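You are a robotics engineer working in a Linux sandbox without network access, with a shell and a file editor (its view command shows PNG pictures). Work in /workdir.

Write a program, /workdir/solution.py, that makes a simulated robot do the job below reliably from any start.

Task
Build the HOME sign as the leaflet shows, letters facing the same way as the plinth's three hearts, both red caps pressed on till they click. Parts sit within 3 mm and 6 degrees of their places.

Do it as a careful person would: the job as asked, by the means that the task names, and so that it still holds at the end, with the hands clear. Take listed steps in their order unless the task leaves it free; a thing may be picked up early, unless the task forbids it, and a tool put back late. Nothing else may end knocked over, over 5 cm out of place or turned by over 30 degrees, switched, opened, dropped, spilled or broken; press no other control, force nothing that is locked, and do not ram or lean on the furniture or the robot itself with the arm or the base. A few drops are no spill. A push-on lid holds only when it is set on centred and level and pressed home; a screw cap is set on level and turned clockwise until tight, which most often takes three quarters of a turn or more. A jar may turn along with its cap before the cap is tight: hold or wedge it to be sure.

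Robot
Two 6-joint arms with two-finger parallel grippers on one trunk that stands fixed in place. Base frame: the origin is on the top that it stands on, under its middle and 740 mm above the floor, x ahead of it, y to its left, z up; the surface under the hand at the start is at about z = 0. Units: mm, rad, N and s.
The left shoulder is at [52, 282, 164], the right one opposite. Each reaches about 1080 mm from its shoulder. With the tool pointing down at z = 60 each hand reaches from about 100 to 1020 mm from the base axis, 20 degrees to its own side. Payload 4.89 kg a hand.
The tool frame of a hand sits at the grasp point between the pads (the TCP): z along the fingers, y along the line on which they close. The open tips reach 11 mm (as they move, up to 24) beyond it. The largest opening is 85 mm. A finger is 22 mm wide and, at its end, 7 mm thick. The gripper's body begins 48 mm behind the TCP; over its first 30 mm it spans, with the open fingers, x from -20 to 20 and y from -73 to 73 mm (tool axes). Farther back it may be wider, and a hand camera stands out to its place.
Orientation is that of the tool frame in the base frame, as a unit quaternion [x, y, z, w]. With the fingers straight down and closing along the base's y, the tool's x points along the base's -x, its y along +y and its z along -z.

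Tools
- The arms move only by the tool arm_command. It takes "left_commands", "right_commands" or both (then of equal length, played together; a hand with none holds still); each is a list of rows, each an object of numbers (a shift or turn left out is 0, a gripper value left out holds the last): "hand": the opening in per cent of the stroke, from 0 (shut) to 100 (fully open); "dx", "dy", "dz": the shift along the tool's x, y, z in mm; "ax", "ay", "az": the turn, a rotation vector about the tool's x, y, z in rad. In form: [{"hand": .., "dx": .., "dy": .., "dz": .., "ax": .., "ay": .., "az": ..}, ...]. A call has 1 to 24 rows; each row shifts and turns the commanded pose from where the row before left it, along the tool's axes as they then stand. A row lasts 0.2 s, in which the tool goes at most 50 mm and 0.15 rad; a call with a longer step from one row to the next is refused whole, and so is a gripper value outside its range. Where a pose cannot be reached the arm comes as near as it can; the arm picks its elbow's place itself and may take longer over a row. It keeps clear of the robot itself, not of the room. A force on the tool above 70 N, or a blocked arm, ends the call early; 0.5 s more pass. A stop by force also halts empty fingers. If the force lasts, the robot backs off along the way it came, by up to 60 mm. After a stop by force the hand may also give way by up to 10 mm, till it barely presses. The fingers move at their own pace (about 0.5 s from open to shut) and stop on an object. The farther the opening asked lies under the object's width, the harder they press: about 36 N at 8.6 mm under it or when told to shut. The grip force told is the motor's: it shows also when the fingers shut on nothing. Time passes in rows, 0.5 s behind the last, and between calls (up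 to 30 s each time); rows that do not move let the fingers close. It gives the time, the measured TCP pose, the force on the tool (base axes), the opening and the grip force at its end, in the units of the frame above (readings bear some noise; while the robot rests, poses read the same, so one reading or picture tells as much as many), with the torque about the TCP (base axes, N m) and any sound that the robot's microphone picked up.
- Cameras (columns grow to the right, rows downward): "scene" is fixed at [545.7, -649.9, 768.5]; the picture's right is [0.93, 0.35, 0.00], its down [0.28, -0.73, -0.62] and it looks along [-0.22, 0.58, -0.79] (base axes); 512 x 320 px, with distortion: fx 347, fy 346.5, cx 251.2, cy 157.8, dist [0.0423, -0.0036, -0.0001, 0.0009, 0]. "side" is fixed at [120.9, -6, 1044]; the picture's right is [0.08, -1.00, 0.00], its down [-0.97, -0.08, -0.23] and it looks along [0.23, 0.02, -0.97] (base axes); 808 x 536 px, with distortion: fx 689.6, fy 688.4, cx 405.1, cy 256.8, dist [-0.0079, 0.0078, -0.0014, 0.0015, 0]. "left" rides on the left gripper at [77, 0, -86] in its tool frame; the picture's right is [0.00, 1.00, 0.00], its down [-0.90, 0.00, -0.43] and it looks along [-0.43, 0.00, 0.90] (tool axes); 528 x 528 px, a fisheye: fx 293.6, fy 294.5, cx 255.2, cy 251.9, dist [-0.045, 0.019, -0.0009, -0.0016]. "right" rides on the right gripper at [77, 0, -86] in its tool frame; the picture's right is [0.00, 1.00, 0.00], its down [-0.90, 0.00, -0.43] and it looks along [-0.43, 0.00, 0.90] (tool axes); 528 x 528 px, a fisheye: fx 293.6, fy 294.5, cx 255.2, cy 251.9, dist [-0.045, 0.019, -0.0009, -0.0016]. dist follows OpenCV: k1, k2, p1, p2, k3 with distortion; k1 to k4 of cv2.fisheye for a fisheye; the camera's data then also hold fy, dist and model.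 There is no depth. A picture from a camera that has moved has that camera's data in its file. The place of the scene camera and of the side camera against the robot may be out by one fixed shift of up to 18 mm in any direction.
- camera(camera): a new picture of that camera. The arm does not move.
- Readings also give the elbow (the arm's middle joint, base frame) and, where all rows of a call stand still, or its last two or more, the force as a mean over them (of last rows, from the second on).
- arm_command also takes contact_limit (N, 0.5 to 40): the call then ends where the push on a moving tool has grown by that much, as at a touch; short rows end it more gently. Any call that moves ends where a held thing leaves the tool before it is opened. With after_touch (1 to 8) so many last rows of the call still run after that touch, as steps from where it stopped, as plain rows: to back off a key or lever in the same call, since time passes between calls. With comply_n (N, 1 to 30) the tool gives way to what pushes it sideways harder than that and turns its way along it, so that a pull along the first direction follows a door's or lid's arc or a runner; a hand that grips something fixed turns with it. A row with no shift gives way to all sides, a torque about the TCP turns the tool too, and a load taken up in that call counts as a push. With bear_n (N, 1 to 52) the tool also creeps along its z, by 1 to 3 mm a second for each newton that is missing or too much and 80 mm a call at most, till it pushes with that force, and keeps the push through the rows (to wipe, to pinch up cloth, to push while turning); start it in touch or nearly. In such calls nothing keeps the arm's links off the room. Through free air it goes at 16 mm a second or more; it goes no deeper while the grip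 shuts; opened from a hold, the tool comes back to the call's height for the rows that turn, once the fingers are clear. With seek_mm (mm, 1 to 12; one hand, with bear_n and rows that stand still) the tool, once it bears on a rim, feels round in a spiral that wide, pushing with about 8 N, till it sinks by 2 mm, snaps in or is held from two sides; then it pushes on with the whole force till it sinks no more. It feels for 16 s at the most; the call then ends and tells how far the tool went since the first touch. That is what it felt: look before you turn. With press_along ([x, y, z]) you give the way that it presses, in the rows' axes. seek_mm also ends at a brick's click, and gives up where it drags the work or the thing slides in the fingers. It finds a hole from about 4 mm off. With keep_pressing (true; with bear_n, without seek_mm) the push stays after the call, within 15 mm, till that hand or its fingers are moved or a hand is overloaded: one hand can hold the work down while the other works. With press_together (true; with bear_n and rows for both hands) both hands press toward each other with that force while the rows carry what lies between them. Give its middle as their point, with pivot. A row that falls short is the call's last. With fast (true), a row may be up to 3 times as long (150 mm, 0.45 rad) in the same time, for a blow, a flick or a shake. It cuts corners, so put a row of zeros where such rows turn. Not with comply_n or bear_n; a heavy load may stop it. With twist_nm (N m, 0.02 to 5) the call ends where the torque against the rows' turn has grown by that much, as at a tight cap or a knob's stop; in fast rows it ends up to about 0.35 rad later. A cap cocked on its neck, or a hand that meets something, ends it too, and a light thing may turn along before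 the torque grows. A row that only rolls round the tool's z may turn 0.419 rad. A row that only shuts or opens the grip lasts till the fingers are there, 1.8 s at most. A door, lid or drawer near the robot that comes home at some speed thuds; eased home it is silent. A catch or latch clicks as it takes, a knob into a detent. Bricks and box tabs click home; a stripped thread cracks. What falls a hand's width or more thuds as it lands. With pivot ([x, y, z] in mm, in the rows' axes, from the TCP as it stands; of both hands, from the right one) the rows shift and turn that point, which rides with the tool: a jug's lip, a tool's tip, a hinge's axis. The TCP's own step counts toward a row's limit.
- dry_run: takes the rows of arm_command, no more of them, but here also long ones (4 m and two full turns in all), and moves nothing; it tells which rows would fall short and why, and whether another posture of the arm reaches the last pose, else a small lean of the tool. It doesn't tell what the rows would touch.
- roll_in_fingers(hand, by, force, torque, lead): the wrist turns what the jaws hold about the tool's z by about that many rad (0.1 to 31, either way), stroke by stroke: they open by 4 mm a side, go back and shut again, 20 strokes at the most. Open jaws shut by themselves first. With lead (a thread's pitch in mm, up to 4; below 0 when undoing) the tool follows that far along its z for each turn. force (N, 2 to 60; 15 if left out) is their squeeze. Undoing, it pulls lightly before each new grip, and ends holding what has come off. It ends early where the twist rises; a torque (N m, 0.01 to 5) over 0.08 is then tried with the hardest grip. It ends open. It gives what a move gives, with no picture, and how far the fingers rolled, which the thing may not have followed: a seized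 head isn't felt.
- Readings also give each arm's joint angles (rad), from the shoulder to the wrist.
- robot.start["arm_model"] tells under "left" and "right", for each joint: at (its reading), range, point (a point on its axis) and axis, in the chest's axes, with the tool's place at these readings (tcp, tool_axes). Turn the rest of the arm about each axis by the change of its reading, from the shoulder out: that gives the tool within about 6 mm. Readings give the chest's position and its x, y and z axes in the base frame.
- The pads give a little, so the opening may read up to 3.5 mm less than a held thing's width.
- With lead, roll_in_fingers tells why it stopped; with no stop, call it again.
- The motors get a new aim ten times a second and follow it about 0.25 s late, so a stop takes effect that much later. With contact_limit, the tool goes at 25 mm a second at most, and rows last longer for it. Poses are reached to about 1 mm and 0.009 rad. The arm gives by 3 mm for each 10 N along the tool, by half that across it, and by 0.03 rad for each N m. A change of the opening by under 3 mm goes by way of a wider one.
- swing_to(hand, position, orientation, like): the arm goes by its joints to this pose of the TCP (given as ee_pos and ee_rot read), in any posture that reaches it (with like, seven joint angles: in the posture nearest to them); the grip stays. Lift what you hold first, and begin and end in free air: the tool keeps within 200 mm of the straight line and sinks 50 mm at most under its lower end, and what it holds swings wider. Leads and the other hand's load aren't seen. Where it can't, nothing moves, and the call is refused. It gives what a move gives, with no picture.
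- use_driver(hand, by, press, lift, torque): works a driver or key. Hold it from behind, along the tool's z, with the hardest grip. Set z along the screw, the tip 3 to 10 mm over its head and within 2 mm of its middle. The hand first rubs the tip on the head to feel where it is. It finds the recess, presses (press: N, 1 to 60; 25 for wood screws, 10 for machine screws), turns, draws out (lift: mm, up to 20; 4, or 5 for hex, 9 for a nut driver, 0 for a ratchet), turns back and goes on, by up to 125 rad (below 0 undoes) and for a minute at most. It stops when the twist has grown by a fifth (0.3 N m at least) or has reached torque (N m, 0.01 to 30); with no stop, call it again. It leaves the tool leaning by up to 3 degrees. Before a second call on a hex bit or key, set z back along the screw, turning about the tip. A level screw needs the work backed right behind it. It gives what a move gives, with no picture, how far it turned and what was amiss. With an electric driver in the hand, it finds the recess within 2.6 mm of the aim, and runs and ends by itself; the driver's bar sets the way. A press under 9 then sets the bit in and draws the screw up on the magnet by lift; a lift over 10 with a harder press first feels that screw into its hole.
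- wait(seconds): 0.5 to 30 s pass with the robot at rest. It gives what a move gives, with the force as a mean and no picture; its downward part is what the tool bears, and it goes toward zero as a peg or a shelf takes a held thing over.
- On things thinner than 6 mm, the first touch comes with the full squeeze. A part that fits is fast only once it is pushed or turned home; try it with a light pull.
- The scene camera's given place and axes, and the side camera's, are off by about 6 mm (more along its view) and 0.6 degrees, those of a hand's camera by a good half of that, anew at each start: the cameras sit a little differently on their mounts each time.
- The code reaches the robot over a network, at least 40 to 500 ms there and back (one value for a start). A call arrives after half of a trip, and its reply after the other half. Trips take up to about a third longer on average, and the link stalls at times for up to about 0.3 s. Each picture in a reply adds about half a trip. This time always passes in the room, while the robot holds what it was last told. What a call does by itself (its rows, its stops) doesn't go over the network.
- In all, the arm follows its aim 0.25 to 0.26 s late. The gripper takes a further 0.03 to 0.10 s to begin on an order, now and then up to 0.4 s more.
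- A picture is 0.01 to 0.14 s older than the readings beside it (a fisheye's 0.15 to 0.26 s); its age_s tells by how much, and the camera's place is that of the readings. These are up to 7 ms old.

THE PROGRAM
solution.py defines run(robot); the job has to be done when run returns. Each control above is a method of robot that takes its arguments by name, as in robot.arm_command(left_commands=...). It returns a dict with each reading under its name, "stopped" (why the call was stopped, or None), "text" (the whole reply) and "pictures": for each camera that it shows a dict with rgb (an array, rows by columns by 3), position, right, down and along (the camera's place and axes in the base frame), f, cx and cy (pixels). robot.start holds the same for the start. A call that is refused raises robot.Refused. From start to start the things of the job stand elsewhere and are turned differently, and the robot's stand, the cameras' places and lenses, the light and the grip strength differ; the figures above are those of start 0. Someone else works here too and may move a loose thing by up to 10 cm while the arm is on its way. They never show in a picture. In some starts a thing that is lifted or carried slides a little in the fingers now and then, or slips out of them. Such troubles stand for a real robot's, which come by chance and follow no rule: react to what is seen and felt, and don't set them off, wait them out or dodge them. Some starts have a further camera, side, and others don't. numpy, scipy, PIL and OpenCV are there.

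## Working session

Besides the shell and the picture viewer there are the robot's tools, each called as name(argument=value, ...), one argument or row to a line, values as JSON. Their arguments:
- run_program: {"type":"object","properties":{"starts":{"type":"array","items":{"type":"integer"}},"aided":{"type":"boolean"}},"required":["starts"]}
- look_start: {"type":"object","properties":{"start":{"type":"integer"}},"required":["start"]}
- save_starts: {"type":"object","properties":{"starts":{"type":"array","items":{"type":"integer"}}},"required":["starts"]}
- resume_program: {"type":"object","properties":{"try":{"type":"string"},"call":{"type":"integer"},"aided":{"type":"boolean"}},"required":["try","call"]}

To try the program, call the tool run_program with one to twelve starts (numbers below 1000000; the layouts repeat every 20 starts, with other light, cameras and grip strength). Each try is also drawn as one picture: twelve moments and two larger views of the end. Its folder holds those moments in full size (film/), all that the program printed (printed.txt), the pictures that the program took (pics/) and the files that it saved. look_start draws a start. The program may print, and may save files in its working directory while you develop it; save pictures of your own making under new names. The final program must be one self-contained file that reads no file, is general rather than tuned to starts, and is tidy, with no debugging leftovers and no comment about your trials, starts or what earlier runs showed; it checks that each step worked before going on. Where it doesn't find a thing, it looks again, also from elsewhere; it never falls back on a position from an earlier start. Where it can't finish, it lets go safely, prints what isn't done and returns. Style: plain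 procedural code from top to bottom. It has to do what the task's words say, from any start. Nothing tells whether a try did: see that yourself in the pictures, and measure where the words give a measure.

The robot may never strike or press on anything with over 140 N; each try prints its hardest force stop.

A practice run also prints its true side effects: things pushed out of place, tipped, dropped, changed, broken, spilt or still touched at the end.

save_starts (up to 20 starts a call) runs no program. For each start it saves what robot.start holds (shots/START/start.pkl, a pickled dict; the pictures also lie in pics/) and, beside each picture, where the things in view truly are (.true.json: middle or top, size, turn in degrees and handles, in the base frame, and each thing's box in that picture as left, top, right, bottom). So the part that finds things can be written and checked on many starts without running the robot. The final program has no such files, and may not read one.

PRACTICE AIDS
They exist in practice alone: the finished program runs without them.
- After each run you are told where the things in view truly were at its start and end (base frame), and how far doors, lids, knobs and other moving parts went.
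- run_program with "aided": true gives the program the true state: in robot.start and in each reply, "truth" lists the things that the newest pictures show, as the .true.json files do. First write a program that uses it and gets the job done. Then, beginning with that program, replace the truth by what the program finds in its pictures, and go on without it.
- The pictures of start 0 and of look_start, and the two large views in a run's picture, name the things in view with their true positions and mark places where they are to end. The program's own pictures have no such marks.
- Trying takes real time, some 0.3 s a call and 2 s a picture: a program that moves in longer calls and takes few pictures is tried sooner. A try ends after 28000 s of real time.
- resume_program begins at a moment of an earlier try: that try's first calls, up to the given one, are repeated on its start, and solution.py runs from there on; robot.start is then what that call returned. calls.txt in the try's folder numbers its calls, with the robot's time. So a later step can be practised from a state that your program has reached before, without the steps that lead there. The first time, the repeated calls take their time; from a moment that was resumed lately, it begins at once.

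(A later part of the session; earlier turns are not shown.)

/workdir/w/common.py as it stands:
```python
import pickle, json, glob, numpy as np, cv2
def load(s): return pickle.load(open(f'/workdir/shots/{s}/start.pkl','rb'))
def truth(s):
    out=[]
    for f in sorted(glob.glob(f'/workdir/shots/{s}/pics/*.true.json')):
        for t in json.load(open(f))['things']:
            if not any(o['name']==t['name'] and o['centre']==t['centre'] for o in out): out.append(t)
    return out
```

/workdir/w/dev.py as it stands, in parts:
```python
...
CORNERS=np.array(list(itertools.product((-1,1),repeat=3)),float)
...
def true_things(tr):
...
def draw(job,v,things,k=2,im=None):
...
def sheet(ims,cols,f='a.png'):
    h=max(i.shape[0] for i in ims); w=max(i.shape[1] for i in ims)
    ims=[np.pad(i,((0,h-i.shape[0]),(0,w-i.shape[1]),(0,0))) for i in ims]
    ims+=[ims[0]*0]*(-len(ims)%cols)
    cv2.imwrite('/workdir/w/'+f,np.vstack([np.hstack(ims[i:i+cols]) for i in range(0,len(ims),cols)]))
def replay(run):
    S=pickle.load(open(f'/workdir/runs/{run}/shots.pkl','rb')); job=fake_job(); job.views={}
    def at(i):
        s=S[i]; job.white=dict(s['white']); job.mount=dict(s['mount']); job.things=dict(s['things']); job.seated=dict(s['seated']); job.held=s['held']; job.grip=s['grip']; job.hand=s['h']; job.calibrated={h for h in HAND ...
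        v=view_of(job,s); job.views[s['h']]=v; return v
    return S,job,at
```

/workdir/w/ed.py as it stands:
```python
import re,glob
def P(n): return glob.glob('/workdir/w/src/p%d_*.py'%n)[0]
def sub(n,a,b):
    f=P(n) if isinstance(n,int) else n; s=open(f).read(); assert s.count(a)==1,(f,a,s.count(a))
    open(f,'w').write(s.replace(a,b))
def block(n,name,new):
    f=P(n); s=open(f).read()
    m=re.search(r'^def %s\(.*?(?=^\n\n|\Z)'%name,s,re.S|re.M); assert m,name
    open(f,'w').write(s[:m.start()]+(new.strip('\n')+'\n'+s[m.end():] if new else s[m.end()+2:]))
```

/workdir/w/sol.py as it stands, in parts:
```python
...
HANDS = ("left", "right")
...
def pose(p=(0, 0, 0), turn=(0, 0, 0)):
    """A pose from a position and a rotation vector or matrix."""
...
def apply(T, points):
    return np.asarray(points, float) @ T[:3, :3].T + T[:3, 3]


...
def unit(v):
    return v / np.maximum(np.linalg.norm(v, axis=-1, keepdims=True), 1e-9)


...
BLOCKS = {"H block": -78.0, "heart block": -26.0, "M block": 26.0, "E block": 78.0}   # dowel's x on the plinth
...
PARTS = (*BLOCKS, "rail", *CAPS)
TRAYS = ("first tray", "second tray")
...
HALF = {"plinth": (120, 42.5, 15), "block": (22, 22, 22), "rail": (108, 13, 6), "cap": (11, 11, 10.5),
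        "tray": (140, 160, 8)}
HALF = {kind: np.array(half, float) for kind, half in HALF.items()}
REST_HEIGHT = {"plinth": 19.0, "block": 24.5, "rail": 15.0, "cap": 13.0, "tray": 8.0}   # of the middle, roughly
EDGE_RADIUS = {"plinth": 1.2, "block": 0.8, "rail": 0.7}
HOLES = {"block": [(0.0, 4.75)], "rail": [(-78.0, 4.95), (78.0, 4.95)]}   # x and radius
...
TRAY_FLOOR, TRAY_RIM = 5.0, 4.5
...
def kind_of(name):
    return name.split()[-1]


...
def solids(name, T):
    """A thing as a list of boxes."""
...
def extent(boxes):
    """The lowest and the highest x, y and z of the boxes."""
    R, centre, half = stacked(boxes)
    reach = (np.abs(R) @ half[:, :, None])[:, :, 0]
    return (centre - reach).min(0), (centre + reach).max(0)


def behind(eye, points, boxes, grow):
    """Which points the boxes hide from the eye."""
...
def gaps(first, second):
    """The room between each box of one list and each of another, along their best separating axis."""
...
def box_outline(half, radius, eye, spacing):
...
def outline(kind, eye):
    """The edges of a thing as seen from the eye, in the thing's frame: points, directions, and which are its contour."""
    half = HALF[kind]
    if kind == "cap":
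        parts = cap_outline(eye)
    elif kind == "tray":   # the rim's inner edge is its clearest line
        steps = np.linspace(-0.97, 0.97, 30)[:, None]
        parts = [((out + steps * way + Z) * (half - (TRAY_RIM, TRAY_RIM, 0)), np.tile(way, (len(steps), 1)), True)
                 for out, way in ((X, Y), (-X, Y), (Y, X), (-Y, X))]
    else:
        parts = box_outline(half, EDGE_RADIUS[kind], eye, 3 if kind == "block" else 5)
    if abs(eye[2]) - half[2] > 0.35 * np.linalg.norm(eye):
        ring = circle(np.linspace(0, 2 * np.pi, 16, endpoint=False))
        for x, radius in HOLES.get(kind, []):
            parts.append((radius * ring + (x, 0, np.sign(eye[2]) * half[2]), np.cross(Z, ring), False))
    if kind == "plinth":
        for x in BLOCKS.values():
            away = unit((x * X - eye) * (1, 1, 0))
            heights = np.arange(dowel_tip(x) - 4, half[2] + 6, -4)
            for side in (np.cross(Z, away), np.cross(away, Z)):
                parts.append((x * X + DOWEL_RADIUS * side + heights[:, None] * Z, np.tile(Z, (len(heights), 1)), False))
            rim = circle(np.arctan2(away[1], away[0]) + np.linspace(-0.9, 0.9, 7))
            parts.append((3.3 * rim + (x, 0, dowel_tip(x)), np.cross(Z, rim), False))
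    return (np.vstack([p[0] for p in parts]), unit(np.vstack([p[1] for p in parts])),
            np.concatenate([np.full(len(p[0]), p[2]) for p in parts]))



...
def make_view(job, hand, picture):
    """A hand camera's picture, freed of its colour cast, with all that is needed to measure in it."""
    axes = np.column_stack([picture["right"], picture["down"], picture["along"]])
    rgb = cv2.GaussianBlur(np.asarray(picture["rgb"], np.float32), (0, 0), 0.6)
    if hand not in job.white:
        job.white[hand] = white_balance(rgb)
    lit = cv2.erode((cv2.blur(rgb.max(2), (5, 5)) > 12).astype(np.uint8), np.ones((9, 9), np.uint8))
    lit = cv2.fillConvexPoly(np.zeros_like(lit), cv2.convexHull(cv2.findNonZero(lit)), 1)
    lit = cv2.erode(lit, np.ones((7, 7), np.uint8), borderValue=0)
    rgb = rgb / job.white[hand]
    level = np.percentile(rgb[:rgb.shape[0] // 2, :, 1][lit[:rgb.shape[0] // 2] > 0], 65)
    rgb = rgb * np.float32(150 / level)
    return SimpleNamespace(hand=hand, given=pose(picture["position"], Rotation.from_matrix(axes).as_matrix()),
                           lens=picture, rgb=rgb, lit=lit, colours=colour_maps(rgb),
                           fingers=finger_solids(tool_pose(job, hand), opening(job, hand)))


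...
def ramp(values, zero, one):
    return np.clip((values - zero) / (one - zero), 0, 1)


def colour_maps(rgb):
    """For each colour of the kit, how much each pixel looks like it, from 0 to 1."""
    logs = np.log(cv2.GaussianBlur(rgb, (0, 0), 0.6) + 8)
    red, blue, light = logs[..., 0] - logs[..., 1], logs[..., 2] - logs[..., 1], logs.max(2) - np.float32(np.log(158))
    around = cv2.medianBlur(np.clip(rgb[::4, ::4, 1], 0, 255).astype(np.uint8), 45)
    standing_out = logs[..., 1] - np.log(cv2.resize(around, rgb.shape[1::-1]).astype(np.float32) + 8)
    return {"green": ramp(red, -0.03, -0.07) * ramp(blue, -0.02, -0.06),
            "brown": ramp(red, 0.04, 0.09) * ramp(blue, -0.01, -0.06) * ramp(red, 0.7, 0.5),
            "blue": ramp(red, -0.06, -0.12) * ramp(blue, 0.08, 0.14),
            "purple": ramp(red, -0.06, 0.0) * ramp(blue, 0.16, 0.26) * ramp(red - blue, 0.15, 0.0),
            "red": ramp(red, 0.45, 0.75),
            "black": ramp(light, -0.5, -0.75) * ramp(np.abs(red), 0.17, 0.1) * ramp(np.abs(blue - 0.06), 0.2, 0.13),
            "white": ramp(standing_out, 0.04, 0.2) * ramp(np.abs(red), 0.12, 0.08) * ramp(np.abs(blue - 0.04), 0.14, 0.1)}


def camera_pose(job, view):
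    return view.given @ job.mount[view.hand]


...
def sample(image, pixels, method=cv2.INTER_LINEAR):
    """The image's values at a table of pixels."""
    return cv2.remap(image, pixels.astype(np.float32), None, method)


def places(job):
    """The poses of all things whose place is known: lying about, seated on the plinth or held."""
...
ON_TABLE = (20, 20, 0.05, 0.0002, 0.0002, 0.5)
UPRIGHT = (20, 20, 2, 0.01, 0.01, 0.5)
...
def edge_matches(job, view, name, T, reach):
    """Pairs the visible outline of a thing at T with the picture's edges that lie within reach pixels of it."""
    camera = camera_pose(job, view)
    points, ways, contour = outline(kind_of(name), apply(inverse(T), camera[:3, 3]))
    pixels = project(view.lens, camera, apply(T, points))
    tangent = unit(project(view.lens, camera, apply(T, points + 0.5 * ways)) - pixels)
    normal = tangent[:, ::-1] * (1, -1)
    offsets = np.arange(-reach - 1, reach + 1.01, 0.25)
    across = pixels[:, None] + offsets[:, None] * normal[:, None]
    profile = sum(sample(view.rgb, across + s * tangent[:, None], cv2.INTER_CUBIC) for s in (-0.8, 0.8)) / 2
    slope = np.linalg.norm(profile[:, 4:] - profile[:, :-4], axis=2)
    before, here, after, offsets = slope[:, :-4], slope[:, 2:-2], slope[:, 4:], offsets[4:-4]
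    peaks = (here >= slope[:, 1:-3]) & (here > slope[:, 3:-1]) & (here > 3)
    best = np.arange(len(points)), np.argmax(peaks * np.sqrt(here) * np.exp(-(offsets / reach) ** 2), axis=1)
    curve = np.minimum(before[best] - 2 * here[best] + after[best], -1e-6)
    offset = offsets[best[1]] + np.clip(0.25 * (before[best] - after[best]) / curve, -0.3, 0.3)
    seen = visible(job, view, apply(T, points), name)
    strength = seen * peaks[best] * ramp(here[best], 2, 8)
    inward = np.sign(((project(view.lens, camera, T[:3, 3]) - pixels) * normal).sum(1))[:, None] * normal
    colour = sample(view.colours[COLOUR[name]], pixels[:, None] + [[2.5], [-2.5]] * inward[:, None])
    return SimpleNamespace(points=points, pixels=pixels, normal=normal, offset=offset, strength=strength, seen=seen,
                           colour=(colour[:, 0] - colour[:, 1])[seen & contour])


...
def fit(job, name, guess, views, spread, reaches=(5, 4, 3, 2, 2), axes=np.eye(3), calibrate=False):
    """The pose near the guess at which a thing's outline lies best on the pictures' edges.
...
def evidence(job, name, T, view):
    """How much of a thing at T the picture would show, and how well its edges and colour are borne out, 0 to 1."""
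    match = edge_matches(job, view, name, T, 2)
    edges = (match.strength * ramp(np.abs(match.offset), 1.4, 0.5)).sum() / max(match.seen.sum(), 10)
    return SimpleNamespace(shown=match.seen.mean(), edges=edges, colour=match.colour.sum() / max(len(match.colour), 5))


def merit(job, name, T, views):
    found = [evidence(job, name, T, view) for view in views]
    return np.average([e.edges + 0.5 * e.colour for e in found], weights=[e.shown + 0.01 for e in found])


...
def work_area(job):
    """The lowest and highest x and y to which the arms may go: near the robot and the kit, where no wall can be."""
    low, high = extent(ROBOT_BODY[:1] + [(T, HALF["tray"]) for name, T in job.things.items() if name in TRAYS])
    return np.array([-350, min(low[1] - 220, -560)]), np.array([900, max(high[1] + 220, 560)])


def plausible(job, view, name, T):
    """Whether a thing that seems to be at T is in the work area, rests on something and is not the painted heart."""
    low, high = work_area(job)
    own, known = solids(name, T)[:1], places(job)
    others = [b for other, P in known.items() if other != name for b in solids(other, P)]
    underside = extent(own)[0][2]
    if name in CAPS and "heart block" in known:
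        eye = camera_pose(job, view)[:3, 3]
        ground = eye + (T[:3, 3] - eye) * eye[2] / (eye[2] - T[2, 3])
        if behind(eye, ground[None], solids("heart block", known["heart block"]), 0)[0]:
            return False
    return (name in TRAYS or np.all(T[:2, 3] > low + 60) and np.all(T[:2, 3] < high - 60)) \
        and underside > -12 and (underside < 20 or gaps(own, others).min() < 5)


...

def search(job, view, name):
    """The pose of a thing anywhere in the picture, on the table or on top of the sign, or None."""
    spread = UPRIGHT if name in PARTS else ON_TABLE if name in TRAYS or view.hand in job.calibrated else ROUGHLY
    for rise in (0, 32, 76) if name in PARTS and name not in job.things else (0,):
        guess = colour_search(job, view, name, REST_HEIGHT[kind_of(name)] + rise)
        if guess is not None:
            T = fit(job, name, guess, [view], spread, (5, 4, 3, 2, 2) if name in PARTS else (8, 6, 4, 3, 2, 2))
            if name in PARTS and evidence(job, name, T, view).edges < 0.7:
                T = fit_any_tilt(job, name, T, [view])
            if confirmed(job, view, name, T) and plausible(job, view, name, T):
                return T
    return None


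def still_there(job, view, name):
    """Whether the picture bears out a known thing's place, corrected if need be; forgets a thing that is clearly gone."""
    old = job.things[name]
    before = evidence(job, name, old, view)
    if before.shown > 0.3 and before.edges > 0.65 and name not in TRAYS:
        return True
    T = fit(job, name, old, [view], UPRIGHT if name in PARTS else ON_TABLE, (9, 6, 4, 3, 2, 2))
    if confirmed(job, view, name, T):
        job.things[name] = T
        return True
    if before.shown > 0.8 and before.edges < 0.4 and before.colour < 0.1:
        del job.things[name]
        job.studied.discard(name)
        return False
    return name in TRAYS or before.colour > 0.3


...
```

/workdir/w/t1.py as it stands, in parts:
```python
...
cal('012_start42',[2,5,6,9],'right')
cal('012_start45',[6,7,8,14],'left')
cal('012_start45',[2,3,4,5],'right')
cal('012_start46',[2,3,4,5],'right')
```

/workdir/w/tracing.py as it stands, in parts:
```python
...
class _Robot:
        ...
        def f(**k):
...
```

```bash
cd /workdir/w; cat > t2.py <<'E'
from dev import *
S,job,at=replay('012_start45')
at(20); mt=dict(job.mount); th={k:v for k,v in job.things.items() if k in('leaflet','plinth',*TRAYS,*BLOCKS)}
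v=at(0); job.mount=mt; job.things=th; job.calibrated=set(HANDS)
T=search(job,v,'rail'); print(T,evidence(job,'rail',T,v) if T is not None else 0)
tt=true_things(S[20]['truth'])
a=draw(job,v,{'rail':T} if T is not None else {},k=2)[100:700,0:800]
S,job,at=replay('012_start46')
at(20); mt=dict(job.mount); th={k:v for k,v in job.things.items() if k in('leaflet','plinth',*TRAYS,*BLOCKS)}
v=at(1); job.mount=mt; job.things=th
tt=true_things(S[20]['truth'])
b=draw(job,v,{n:tt[n] for n in TRAYS},k=2)[100:700,0:800]
v=at(43); c=draw(job,v,{n:tt[n] for n in TRAYS},k=2)[0:600,100:900]
v=at(44); d=draw(job,v,{n:tt[n] for n in TRAYS},k=2)[0:600,100:900]
sheet([a,b,c,d],2)
E
python3 t2.py
```

```text
[[  0.9   -0.31   0.31 259.63]
 [  0.43   0.54  -0.72 -87.34]
 [  0.06   0.78   0.62  43.82]
 [  0.     0.     0.     1.  ]] namespace(shown=np.float64(0.85), edges=np.float64(0.9471213132629986), colour=np.float32(0.5855741))
```

View /workdir/w/a.png

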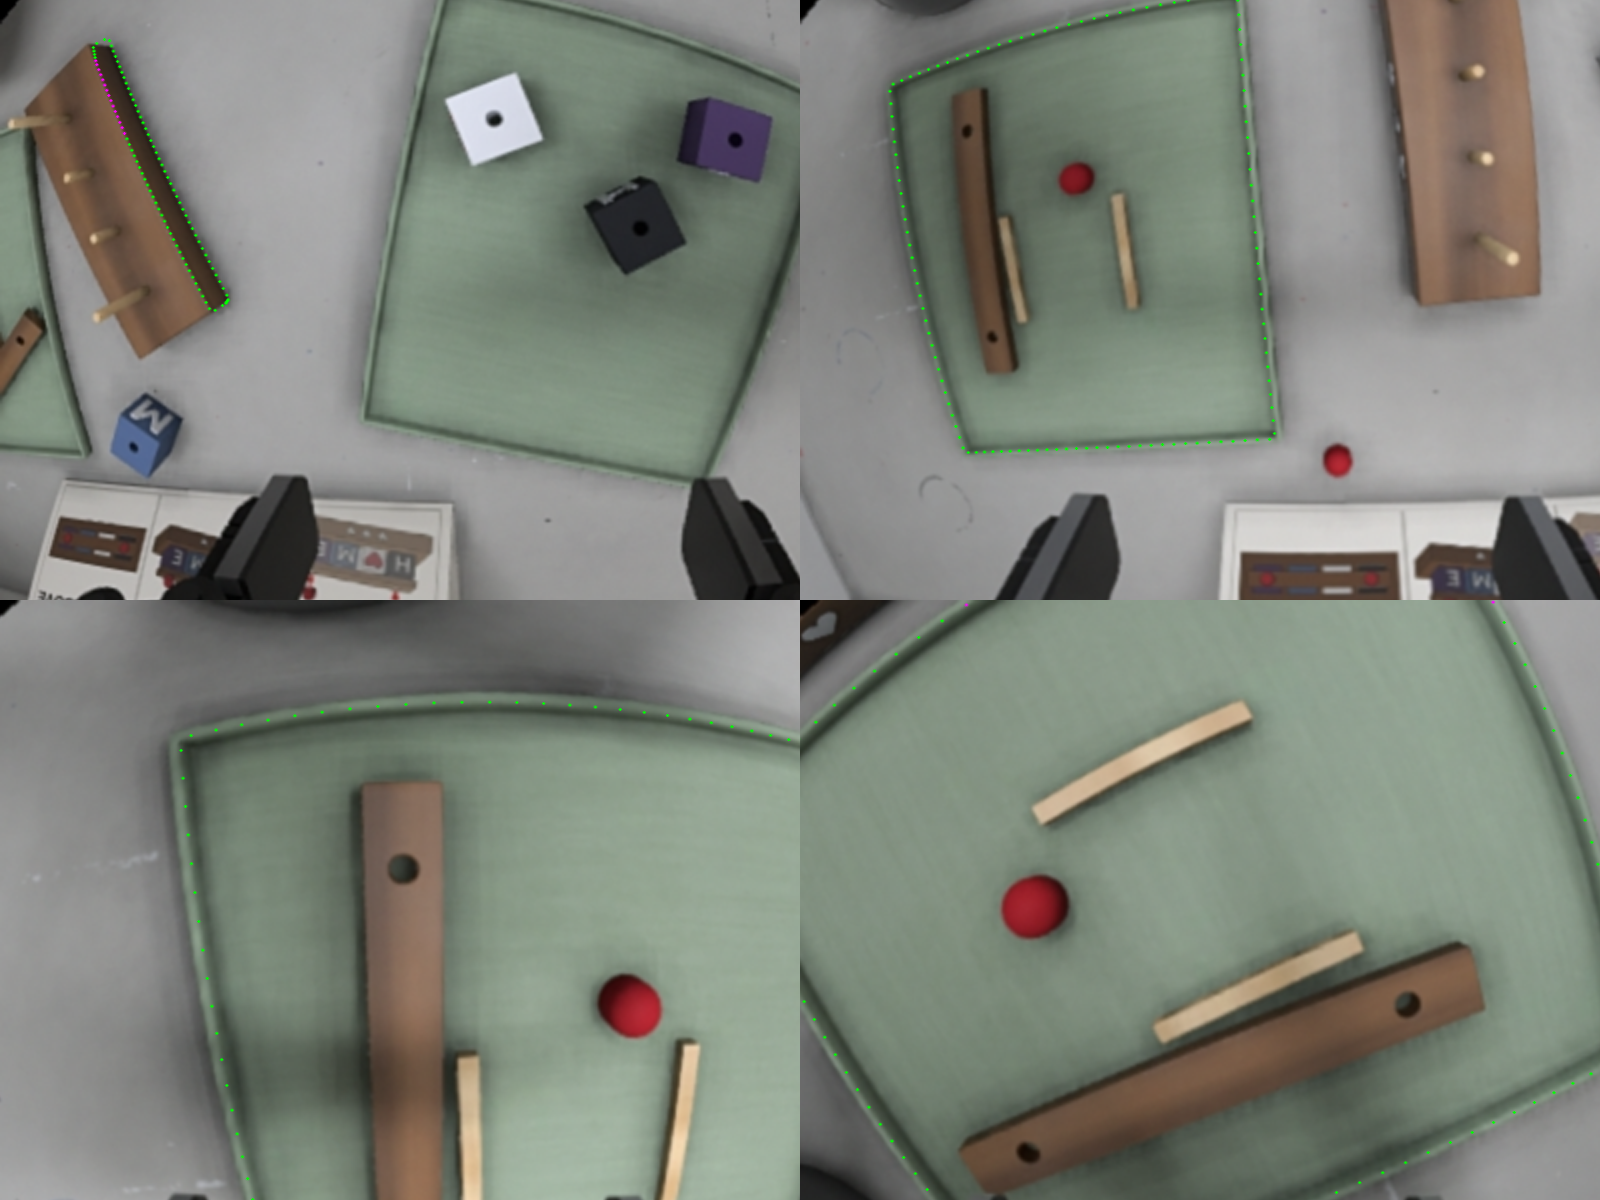

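```bash
cd /workdir/w; python3 - <<'E'
from ed import *
sub(2,'''    elif kind == "tray":   # the rim's inner edge is its clearest line
        steps = np.linspace(-0.97, 0.97, 30)[:, None]
        parts = [((out + steps * way + Z) * (half - (TRAY_RIM, TRAY_RIM, 0)), np.tile(way, (len(steps), 1)), True)
                 for out, way in ((X, Y), (-X, Y), (Y, X), (-Y, X))]
''','''    elif kind == "tray":   # a rim's clearest line is the top of the wall that faces the eye
        steps, parts = np.linspace(-0.95, 0.95, 30)[:, None], []
        for out, way in ((X, Y), (-X, Y), (Y, X), (-Y, X)):
            inset = TRAY_RIM * (out @ eye < np.abs(out) @ half)
            parts.append(((out + steps * way + Z) * half - inset * out, np.tile(way, (len(steps), 1)), True))
''')
block(4,'plausible','''
def plausible(job, view, name, T):
    """Whether a thing that seems to be at T is in the work area, rests on something and is not a patch of another."""
    low, high = work_area(job)
    own, known = solids(name, T)[:1], places(job)
    others = [b for other, P in known.items() if other != name for b in solids(other, P)]
    underside, eye = extent(own)[0][2], camera_pose(job, view)[:3, 3]
    double = {"cap": "heart block", "rail": "plinth"}.get(kind_of(name))
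    if double in known and behind(eye, [T[:3, 3] + 45 * unit(T[:3, 3] - eye)], solids(double, known[double])[:1], 2)[0]:
        return False
    in_area = name in TRAYS or np.all(T[:2, 3] > low + 60) and np.all(T[:2, 3] < high - 60)
    return in_area and underside > -12 and (underside < 20 or gaps(own, others).min() < 5)
''')
sub(4,'''def search(job, view, name):''','''def fit_tray(job, view, name, guess):
    """Like fit; a rim has several edges side by side, so it starts from several places."""
    starts = [guess @ pose((x, y, 0)) for x in (0, -8, 8) for y in (0, -8, 8)]
    return max((fit(job, name, start, [view], ON_TABLE) for start in starts), key=lambda T: merit(job, name, T, [view]))


def search(job, view, name):''')
sub(4,'''    if before.shown > 0.3 and before.edges > 0.65 and name not in TRAYS:
        return True
    T = fit(job, name, old, [view], UPRIGHT if name in PARTS else ON_TABLE, (9, 6, 4, 3, 2, 2))
''','''    if name in TRAYS:
        T = fit_tray(job, view, name, old) if before.shown > 0.5 else old
    elif before.shown > 0.3 and before.edges > 0.65:
        return True
    else:
        T = fit(job, name, old, [view], UPRIGHT if name in PARTS else ON_TABLE, (9, 6, 4, 3, 2, 2))
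''')
E
cat > t3.py <<'E'
from dev import *
rng=np.random.default_rng(0)
for run in ('012_start43','012_start44','012_start45','012_start46','012_start41'):
    S,job,at=replay(run); at(len(S)-1); mt=dict(job.mount); out=[]; t=time.time()
    for i in range(len(S)):
        if i>12 and S[i]['T'][2,3]<180 and i%3: continue
        v=at(i); job.mount=mt; tt=true_things(S[-1]['truth'])
        for n in TRAYS:
            e=evidence(job,n,tt[n],v)
            if e.shown>0.3:
                g=pose(tt[n][:3,3]+(*rng.normal(size=2)*6,0),tt[n][:3,:3])@pose(turn=rng.normal()*0.01*Z)
                T=fit_tray(job,v,n,g); f=evidence(job,n,T,v)
                out.append('%d:z%d sh%.1f e%.2f/%.2f d%.1f'%(i,S[i]['T'][2,3],e.shown,e.edges,f.edges,np.abs(apply(T,CORNERS*HALF['tray'])-apply(tt[n],CORNERS*HALF['tray'])).max()))
    print(run,'%.1f'%((time.time()-t)/len(out)),' | '.join(out))
E
python3 t3.py
```

```text
012_start43 0.3 0:z297 sh1.0 e0.89/0.92 d0.8 | 1:z300 sh1.0 e0.91/0.95 d0.9 | 1:z300 sh1.0 e0.47/0.96 d2.1 | 2:z133 sh0.3 e0.96/1.00 d7.2 | 4:z162 sh0.7 e0.93/0.97 d1.4 | 5:z137 sh0.3 e0.91/0.97 d4.6 | 6:z137 sh0.4 e0.96/1.00 d7.8 | 8:z162 sh0.7 e0.88/0.98 d1.2 | 9:z136 sh0.3 e0.91/0.94 d1.6 | 10:z82 sh0.4 e0.79/0.97 d4.2 | 11:z83 sh0.4 e0.96/0.98 d8.6 | 12:z85 sh0.4 e0.89/0.91 d6.0 | 18:z84 sh0.4 e0.88/0.98 d0.9 | 24:z85 sh0.7 e0.72/0.94 d0.7 | 30:z82 sh0.4 e0.87/0.94 d1.6 | 33:z140 sh0.4 e0.86/0.92 d4.8 | 33:z140 sh0.4 e0.82/0.96 d13.0 | 36:z131 sh0.7 e0.80/0.81 d1.1 | 39:z129 sh0.3 e0.91/0.81 d9.2 | 45:z129 sh0.3 e0.85/1.00 d2.6
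012_start44 0.3 0:z301 sh1.0 e0.71/0.92 d1.9 | 0:z301 sh0.6 e0.92/0.96 d12.0 | 1:z299 sh0.6 e0.86/0.92 d2.1 | 1:z299 sh1.0 e0.86/0.88 d0.8 | 3:z137 sh0.4 e0.65/0.84 d7.3 | 4:z163 sh0.4 e0.68/0.99 d10.7 | 4:z163 sh0.5 e0.86/0.96 d12.0 | 7:z137 sh0.4 e0.75/0.90 d8.2 | 8:z162 sh0.4 e0.83/0.96 d7.3 | 8:z162 sh0.5 e0.96/1.00 d1.0 | 15:z114 sh0.3 e0.51/0.94 d2.1 | 22:z189 sh0.9 e0.86/0.87 d0.7 | 24:z87 sh0.3 e0.57/0.94 d2.4 | 27:z105 sh0.3 e0.77/0.84 d6.1 | 30:z83 sh0.4 e0.93/0.98 d1.0 | 33:z143 sh0.9 e0.78/0.89 d5.0 | 36:z122 sh0.8 e0.89/0.70 d4.0 | 42:z60 sh0.5 e0.82/0.99 d0.9 | 45:z145 sh0.4 e0.79/0.90 d5.7 | 45:z145 sh0.3 e0.97/0.93 d19.3 | 48:z59 sh0.4 e0.63/0.92 d4.2 | 51:z147 sh0.5 e0.77/0.79 d7.6
012_start45 0.2 0:z299 sh1.0 e0.87/1.00 d2.1 | 0:z299 sh0.4 e0.94/0.99 d1.7 | 1:z301 sh0.9 e0.73/1.00 d3.1 | 1:z301 sh1.0 e0.75/0.92 d1.7 | 2:z137 sh0.3 e0.66/0.90 d7.3 | 3:z136 sh0.6 e0.92/0.99 d1.2 | 4:z197 sh0.7 e0.81/0.75 d3.9 | 5:z136 sh0.4 e0.58/0.93 d3.8 | 7:z138 sh0.5 e1.00/0.90 d13.1 | 8:z197 sh0.7 e0.94/0.91 d4.2 | 9:z197 sh0.7 e0.94/0.93 d4.3 | 10:z299 sh1.0 e0.86/0.93 d6.7 | 10:z299 sh0.4 e0.82/0.99 d2.5 | 12:z137 sh0.5 e1.00/1.00 d0.3 | 13:z196 sh0.7 e0.91/0.90 d4.4 | 15:z190 sh0.6 e0.96/0.99 d3.9 | 16:z302 sh1.0 e0.84/1.00 d2.3 | 16:z302 sh0.4 e0.85/0.98 d2.3 | 18:z135 sh0.5 e1.00/1.00 d0.2 | 19:z198 sh0.7 e0.91/0.87 d4.4 | 21:z76 sh0.4 e0.44/0.87 d2.6 | 24:z122 sh0.4 e0.67/0.99 d3.5 | 30:z122 sh0.4 e0.57/0.85 d7.2 | 33:z77 sh0.4 e0.55/0.95 d4.6 | 36:z158 sh0.4 e0.71/0.99 d3.3 | 36:z158 sh0.3 e0.38/0.99 d3.4 | 39:z83 sh0.5 e0.71/0.98 d4.9 | 42:z189 sh0.8 e0.77/0.99 d2.6 | 51:z84 sh0.7 e0.47/0.71 d5.9 | 54:z133 sh0.4 e0.70/0.82 d5.9 | 57:z78 sh0.5 e0.83/0.95 d4.1 | 58:z189 sh0.6 e0.99/0.89 d8.4 | 60:z101 sh0.5 e0.94/0.68 d4.9 | 63:z130 sh0.3 e0.76/1.00 d3.6 | 66:z58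 sh0.3 e0.90/0.94 d4.1 | 69:z133 sh0.3 e0.45/0.58 d8.9
012_start46 0.2 0:z300 sh1.0 e0.91/0.96 d1.2 | 0:z300 sh0.5 e0.63/0.73 d4.3 | 1:z303 sh0.8 e0.99/0.99 d0.7 | 1:z303 sh1.0 e0.80/0.95 d3.0 | 3:z135 sh0.4 e0.75/0.91 d5.5 | 4:z194 sh0.4 e0.75/0.95 d5.0 | 4:z194 sh0.4 e0.78/0.98 d1.8 | 5:z199 sh0.8 e0.79/0.74 d5.8 | 6:z136 sh0.5 e0.70/0.89 d5.9 | 7:z137 sh0.6 e0.79/0.99 d1.8 | 8:z163 sh0.5 e0.95/0.97 d0.9 | 8:z163 sh0.5 e0.69/0.92 d1.4 | 9:z135 sh0.4 e0.76/0.98 d13.0 | 10:z76 sh0.6 e0.90/0.99 d0.6 | 11:z85 sh0.6 e0.86/0.84 d4.4 | 12:z93 sh0.5 e0.74/0.76 d5.2 | 15:z115 sh0.3 e0.89/0.98 d6.4 | 21:z113 sh0.3 e0.73/0.93 d4.9 | 22:z189 sh0.6 e0.82/0.95 d4.9 | 27:z105 sh0.4 e0.82/0.80 d6.3 | 30:z82 sh0.3 e0.90/0.81 d3.9 | 33:z106 sh0.3 e0.79/0.93 d1.5 | 36:z85 sh0.5 e0.84/0.91 d4.9 | 39:z92 sh0.5 e0.75/0.60 d14.8 | 42:z122 sh0.5 e0.40/0.86 d6.5 | 45:z82 sh0.5 e0.69/0.94 d5.0 | 48:z129 sh0.5 e0.69/0.97 d1.8 | 49:z189 sh0.3 e0.92/1.00 d4.7 | 49:z189 sh0.7 e0.86/0.94 d5.5 | 50:z256 sh0.5 e1.00/1.00 d0.6 | 50:z256 sh0.8 e0.81/0.97 d5.2 | 51:z256 sh0.5 e0.86/0.96 d11.7 | 51:z256 sh1.0 e0.67/0.95 d2.3 | 54:z129 sh0.4 e0.68/0.99 d4.7 | 60:z130 sh0.3 e1.00/1.00 d1.2 | 63:z61 sh0.5 e0.59/0.88 d4.5 | 66:z129 sh0.4 e0.71/0.93 d5.1
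012_start41 0.3 0:z299 sh1.0 e0.99/1.00 d0.3 | 0:z299 sh0.4 e0.74/0.94 d4.3 | 1:z299 sh1.0 e0.91/0.96 d1.2 | 1:z299 sh0.9 e0.62/0.90 d5.9 | 2:z136 sh0.3 e0.64/0.95 d4.6 | 3:z136 sh0.5 e0.46/0.92 d10.5 | 4:z198 sh0.5 e0.95/0.92 d5.8 | 4:z198 sh0.5 e0.75/0.99 d1.9 | 5:z137 sh0.4 e0.54/0.98 d2.2 | 6:z136 sh0.4 e0.56/0.92 d4.9 | 7:z137 sh0.5 e0.64/0.78 d4.3 | 8:z198 sh0.5 e0.94/0.99 d0.8 | 8:z198 sh0.4 e0.79/0.99 d1.9 | 9:z134 sh0.4 e0.89/0.81 d4.2 | 15:z115 sh0.4 e0.78/0.88 d3.4 | 18:z92 sh0.4 e0.53/0.71 d3.3 | 19:z190 sh0.9 e0.82/0.93 d0.9 | 21:z83 sh0.5 e0.86/1.00 d1.0 | 22:z189 sh0.9 e0.83/0.91 d6.8 | 28:z189 sh0.5 e0.86/0.75 d5.1 | 36:z83 sh0.4 e0.65/0.99 d0.8 | 42:z85 sh0.4 e0.93/0.95 d11.0 | 44:z188 sh0.9 e0.62/0.88 d1.6 | 45:z86 sh0.5 e0.58/0.83 d2.7 | 48:z190 sh0.8 e0.88/0.95 d7.1 | 51:z189 sh0.7 e0.90/0.97 d1.4 | 54:z189 sh0.8 e0.88/0.94 d0.6
```

```bash
cd /workdir/w; python3 - <<'E'
from ed import *
sub(2,'''    elif kind == "tray":   # a rim's clearest line is the top of the wall that faces the eye
        steps, parts = np.linspace(-0.95, 0.95, 30)[:, None], []
        for out, way in ((X, Y), (-X, Y), (Y, X), (-Y, X)):
            inset = TRAY_RIM * (out @ eye < np.abs(out) @ half)
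            parts.append(((out + steps * way + Z) * half - inset * out, np.tile(way, (len(steps), 1)), True))
    else:
        parts = box_outline(half, EDGE_RADIUS[kind], eye, 3 if kind == "block" else 5)
''','''    else:
        parts = box_outline(half, EDGE_RADIUS[kind], eye, {"block": 3, "tray": 10}.get(kind, 5))
    if kind == "tray":
        parts = [part for part in parts if part[2]]
''')
sub(2,'"rail": 0.7}','"rail": 0.7, "tray": 0.5}')
sub(4,'''    profile = sum(sample(view.rgb, across''','''    image = view.greenness if name in TRAYS else view.rgb   # a rim has many edges side by side, but only one of colour
    profile = sum(sample(image, across''')
sub(3,'colours=colour_maps(rgb),','colours=colour_maps(rgb), greenness=60 * np.log((rgb[..., [1]] + 8) / (rgb[..., [0, 2]] + 8)),')
block(4,'fit_tray','')
sub(4,'''    if name in TRAYS:
        T = fit_tray(job, view, name, old) if before.shown > 0.5 else old
    elif before.shown > 0.3 and before.edges > 0.65:
        return True
    else:
        T = fit(job, name, old, [view], UPRIGHT if name in PARTS else ON_TABLE, (9, 6, 4, 3, 2, 2))
''','''    if before.shown > 0.3 and before.edges > 0.65 and name not in TRAYS:
        return True
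    T = fit(job, name, old, [view], UPRIGHT if name in PARTS else ON_TABLE, (9, 6, 4, 3, 2, 2))
''')
E
sed -i 's/T=fit_tray(job,v,n,g)/T=fit(job,n,g,[v],ON_TABLE,(9,6,4,3,2,2))/; s/e.shown>0.3/e.shown>0.5/' t3.py; python3 t3.py
```

```text
012_start43 0.4 0:z297 sh1.0 e0.00/0.01 d9.1 | 1:z300 sh1.0 e0.03/0.11 d6.8 | 1:z300 sh1.0 e0.09/0.11 d14.4 | 4:z162 sh0.7 e0.03/0.17 d13.9 | 8:z162 sh0.7 e0.03/0.15 d4.4 | 24:z85 sh0.7 e0.01/0.00 d10.0 | 36:z131 sh0.8 e0.01/0.01 d1.4
012_start44 0.3 0:z301 sh1.0 e0.14/0.16 d1.6 | 0:z301 sh0.6 e0.20/0.27 d1.8 | 1:z299 sh0.6 e0.04/0.25 d4.6 | 1:z299 sh1.0 e0.08/0.09 d1.3 | 4:z163 sh0.5 e0.19/0.29 d3.0 | 22:z189 sh0.9 e0.11/0.13 d1.4 | 33:z143 sh0.9 e0.16/0.19 d1.2 | 36:z122 sh0.7 e0.12/0.13 d1.3 | 51:z147 sh0.5 e0.20/0.23 d1.0
012_start45 0.2 0:z299 sh1.0 e0.10/0.11 d2.0 | 1:z301 sh0.9 e0.04/0.12 d4.3 | 1:z301 sh1.0 e0.09/0.09 d19.6 | 3:z136 sh0.6 e0.04/0.17 d2.9 | 4:z197 sh0.7 e0.03/0.03 d0.8 | 7:z138 sh0.5 e0.12/0.35 d2.1 | 8:z197 sh0.7 e0.13/0.14 d0.8 | 9:z197 sh0.7 e0.14/0.06 d13.2 | 10:z299 sh1.0 e0.09/0.09 d2.2 | 12:z137 sh0.5 e0.11/0.35 d2.2 | 13:z196 sh0.7 e0.13/0.09 d20.1 | 15:z190 sh0.6 e0.24/0.25 d0.7 | 16:z302 sh1.0 e0.08/0.11 d2.3 | 19:z198 sh0.7 e0.13/0.13 d0.6 | 42:z189 sh0.8 e0.16/0.19 d2.4 | 51:z84 sh0.6 e0.06/0.07 d1.9 | 58:z189 sh0.6 e0.24/0.23 d0.7
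012_start46 0.2 0:z300 sh1.0 e0.02/0.02 d12.8 | 0:z300 sh0.5 e0.11/0.18 d2.4 | 1:z303 sh0.8 e0.13/0.20 d4.3 | 1:z303 sh1.0 e0.09/0.09 d1.1 | 5:z199 sh0.8 e0.03/0.04 d1.5 | 7:z137 sh0.6 e0.03/0.14 d2.9 | 8:z163 sh0.5 e0.05/0.20 d6.4 | 10:z76 sh0.6 e0.01/0.06 d1.4 | 11:z85 sh0.6 e0.01/0.02 d8.4 | 22:z189 sh0.6 e0.08/0.15 d2.3 | 42:z122 sh0.5 e0.08/0.14 d2.9 | 48:z129 sh0.5 e0.10/0.21 d2.5 | 49:z189 sh0.7 e0.14/0.22 d2.4 | 50:z256 sh0.8 e0.11/0.13 d2.1 | 51:z256 sh0.5 e0.07/0.16 d2.9 | 51:z256 sh1.0 e0.07/0.08 d3.1
012_start41 0.3 0:z299 sh1.0 e0.01/0.02 d34.2 | 1:z299 sh1.0 e0.04/0.14 d7.5 | 1:z299 sh1.0 e0.10/0.11 d1.5 | 19:z190 sh0.9 e0.05/0.05 d0.7 | 22:z189 sh0.9 e0.05/0.05 d0.5 | 44:z188 sh0.9 e0.06/0.06 d0.9 | 48:z190 sh0.8 e0.04/0.06 d0.5 | 51:z189 sh0.7 e0.08/0.12 d1.6 | 54:z189 sh0.8 e0.05/0.04 d0.4
```

```bash
cd /workdir/w; python3 - <<'E'
from ed import *
sub(3,'greenness=60 * np.log((rgb[..., [1]] + 8) / (rgb[..., [0, 2]] + 8)),','greenness=greenness(rgb),')
sub(3,'def colour_maps(rgb):','''def greenness(rgb):
    logs = np.log(cv2.GaussianBlur(rgb, (0, 0), 0.8) + 8)
    return 60 * ramp(logs[..., [1]] - logs[..., [0, 2]], 0.01, 0.13)


def colour_maps(rgb):''')
E
python3 t3.py; cat > t4.py <<'E'
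from dev import *
ims=[]
for run,i in (('012_start43',1),('012_start45',1),('012_start46',43),('012_start41',0)):
    S,job,at=replay(run); at(len(S)-1); mt=dict(job.mount); v=at(i); job.mount=mt; tt=true_things(S[-1]['truth'])
    v.rgb=np.dstack([v.greenness[...,0],v.greenness[...,1],v.greenness[...,1]])*4
    ims.append(draw(job,v,{n:tt[n] for n in TRAYS},k=2)[:600,100:950])
sheet(ims,2)
E
python3 t4.py
```

```text
012_start43 0.4 0:z297 sh1.0 e0.87/0.85 d0.6 | 1:z300 sh1.0 e0.60/0.74 d2.7 | 1:z300 sh1.0 e0.64/0.70 d1.4 | 4:z162 sh0.7 e0.57/0.93 d5.1 | 8:z162 sh0.7 e0.47/0.91 d5.2 | 24:z85 sh0.7 e0.64/0.79 d1.8 | 36:z131 sh0.8 e0.76/0.67 d0.9
012_start44 0.3 0:z301 sh1.0 e0.73/0.84 d1.6 | 0:z301 sh0.6 e0.64/0.97 d2.5 | 1:z299 sh0.6 e0.44/0.92 d5.2 | 1:z299 sh1.0 e0.87/0.96 d1.3 | 4:z163 sh0.5 e0.60/0.88 d2.8 | 22:z189 sh0.9 e0.66/0.76 d1.4 | 33:z143 sh0.9 e0.71/0.79 d1.1 | 36:z122 sh0.7 e0.88/0.52 d6.6 | 51:z147 sh0.5 e0.72/0.82 d0.9
012_start45 0.2 0:z299 sh1.0 e0.79/0.97 d2.1 | 1:z301 sh0.9 e0.44/0.76 d4.0 | 1:z301 sh1.0 e0.77/0.78 d1.0 | 3:z136 sh0.6 e0.61/0.93 d3.2 | 4:z197 sh0.7 e0.85/0.71 d3.5 | 7:z138 sh0.5 e0.59/0.95 d2.1 | 8:z197 sh0.7 e0.93/0.95 d0.6 | 9:z197 sh0.7 e0.94/0.58 d11.0 | 10:z299 sh1.0 e0.82/0.96 d1.9 | 12:z137 sh0.5 e0.57/0.97 d2.2 | 13:z196 sh0.7 e0.84/0.95 d0.8 | 15:z190 sh0.6 e0.93/0.99 d0.7 | 16:z302 sh1.0 e0.80/0.96 d2.2 | 19:z198 sh0.7 e0.93/0.92 d0.7 | 42:z189 sh0.8 e0.62/0.72 d2.6 | 51:z84 sh0.6 e0.66/0.84 d1.9 | 58:z189 sh0.6 e0.91/0.95 d0.8
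012_start46 0.2 0:z300 sh1.0 e0.84/0.92 d1.4 | 0:z300 sh0.5 e0.56/0.93 d2.7 | 1:z303 sh0.8 e0.65/0.82 d2.3 | 1:z303 sh1.0 e0.92/0.95 d1.1 | 5:z199 sh0.8 e0.79/0.98 d1.6 | 7:z137 sh0.6 e0.59/0.94 d3.2 | 8:z163 sh0.5 e0.54/0.81 d6.7 | 10:z76 sh0.6 e0.49/0.74 d1.1 | 11:z85 sh0.6 e0.79/0.77 d1.7 | 22:z189 sh0.6 e0.52/0.85 d2.4 | 42:z122 sh0.5 e0.53/0.86 d2.4 | 48:z129 sh0.5 e0.51/0.94 d2.6 | 49:z189 sh0.7 e0.60/0.82 d2.5 | 50:z256 sh0.8 e0.70/0.81 d2.2 | 51:z256 sh0.5 e0.53/0.93 d3.2 | 51:z256 sh1.0 e0.78/0.87 d1.8
012_start41 0.3 0:z299 sh1.0 e0.82/0.86 d0.6 | 1:z299 sh1.0 e0.44/0.64 d3.1 | 1:z299 sh1.0 e0.58/0.62 d1.2 | 19:z190 sh0.9 e0.73/0.73 d0.6 | 22:z189 sh0.9 e0.90/0.94 d0.7 | 44:z188 sh0.9 e0.74/0.74 d0.7 | 48:z190 sh0.8 e0.91/0.91 d0.5 | 51:z189 sh0.7 e0.73/0.87 d1.4 | 54:z189 sh0.8 e0.92/0.91 d0.3
```

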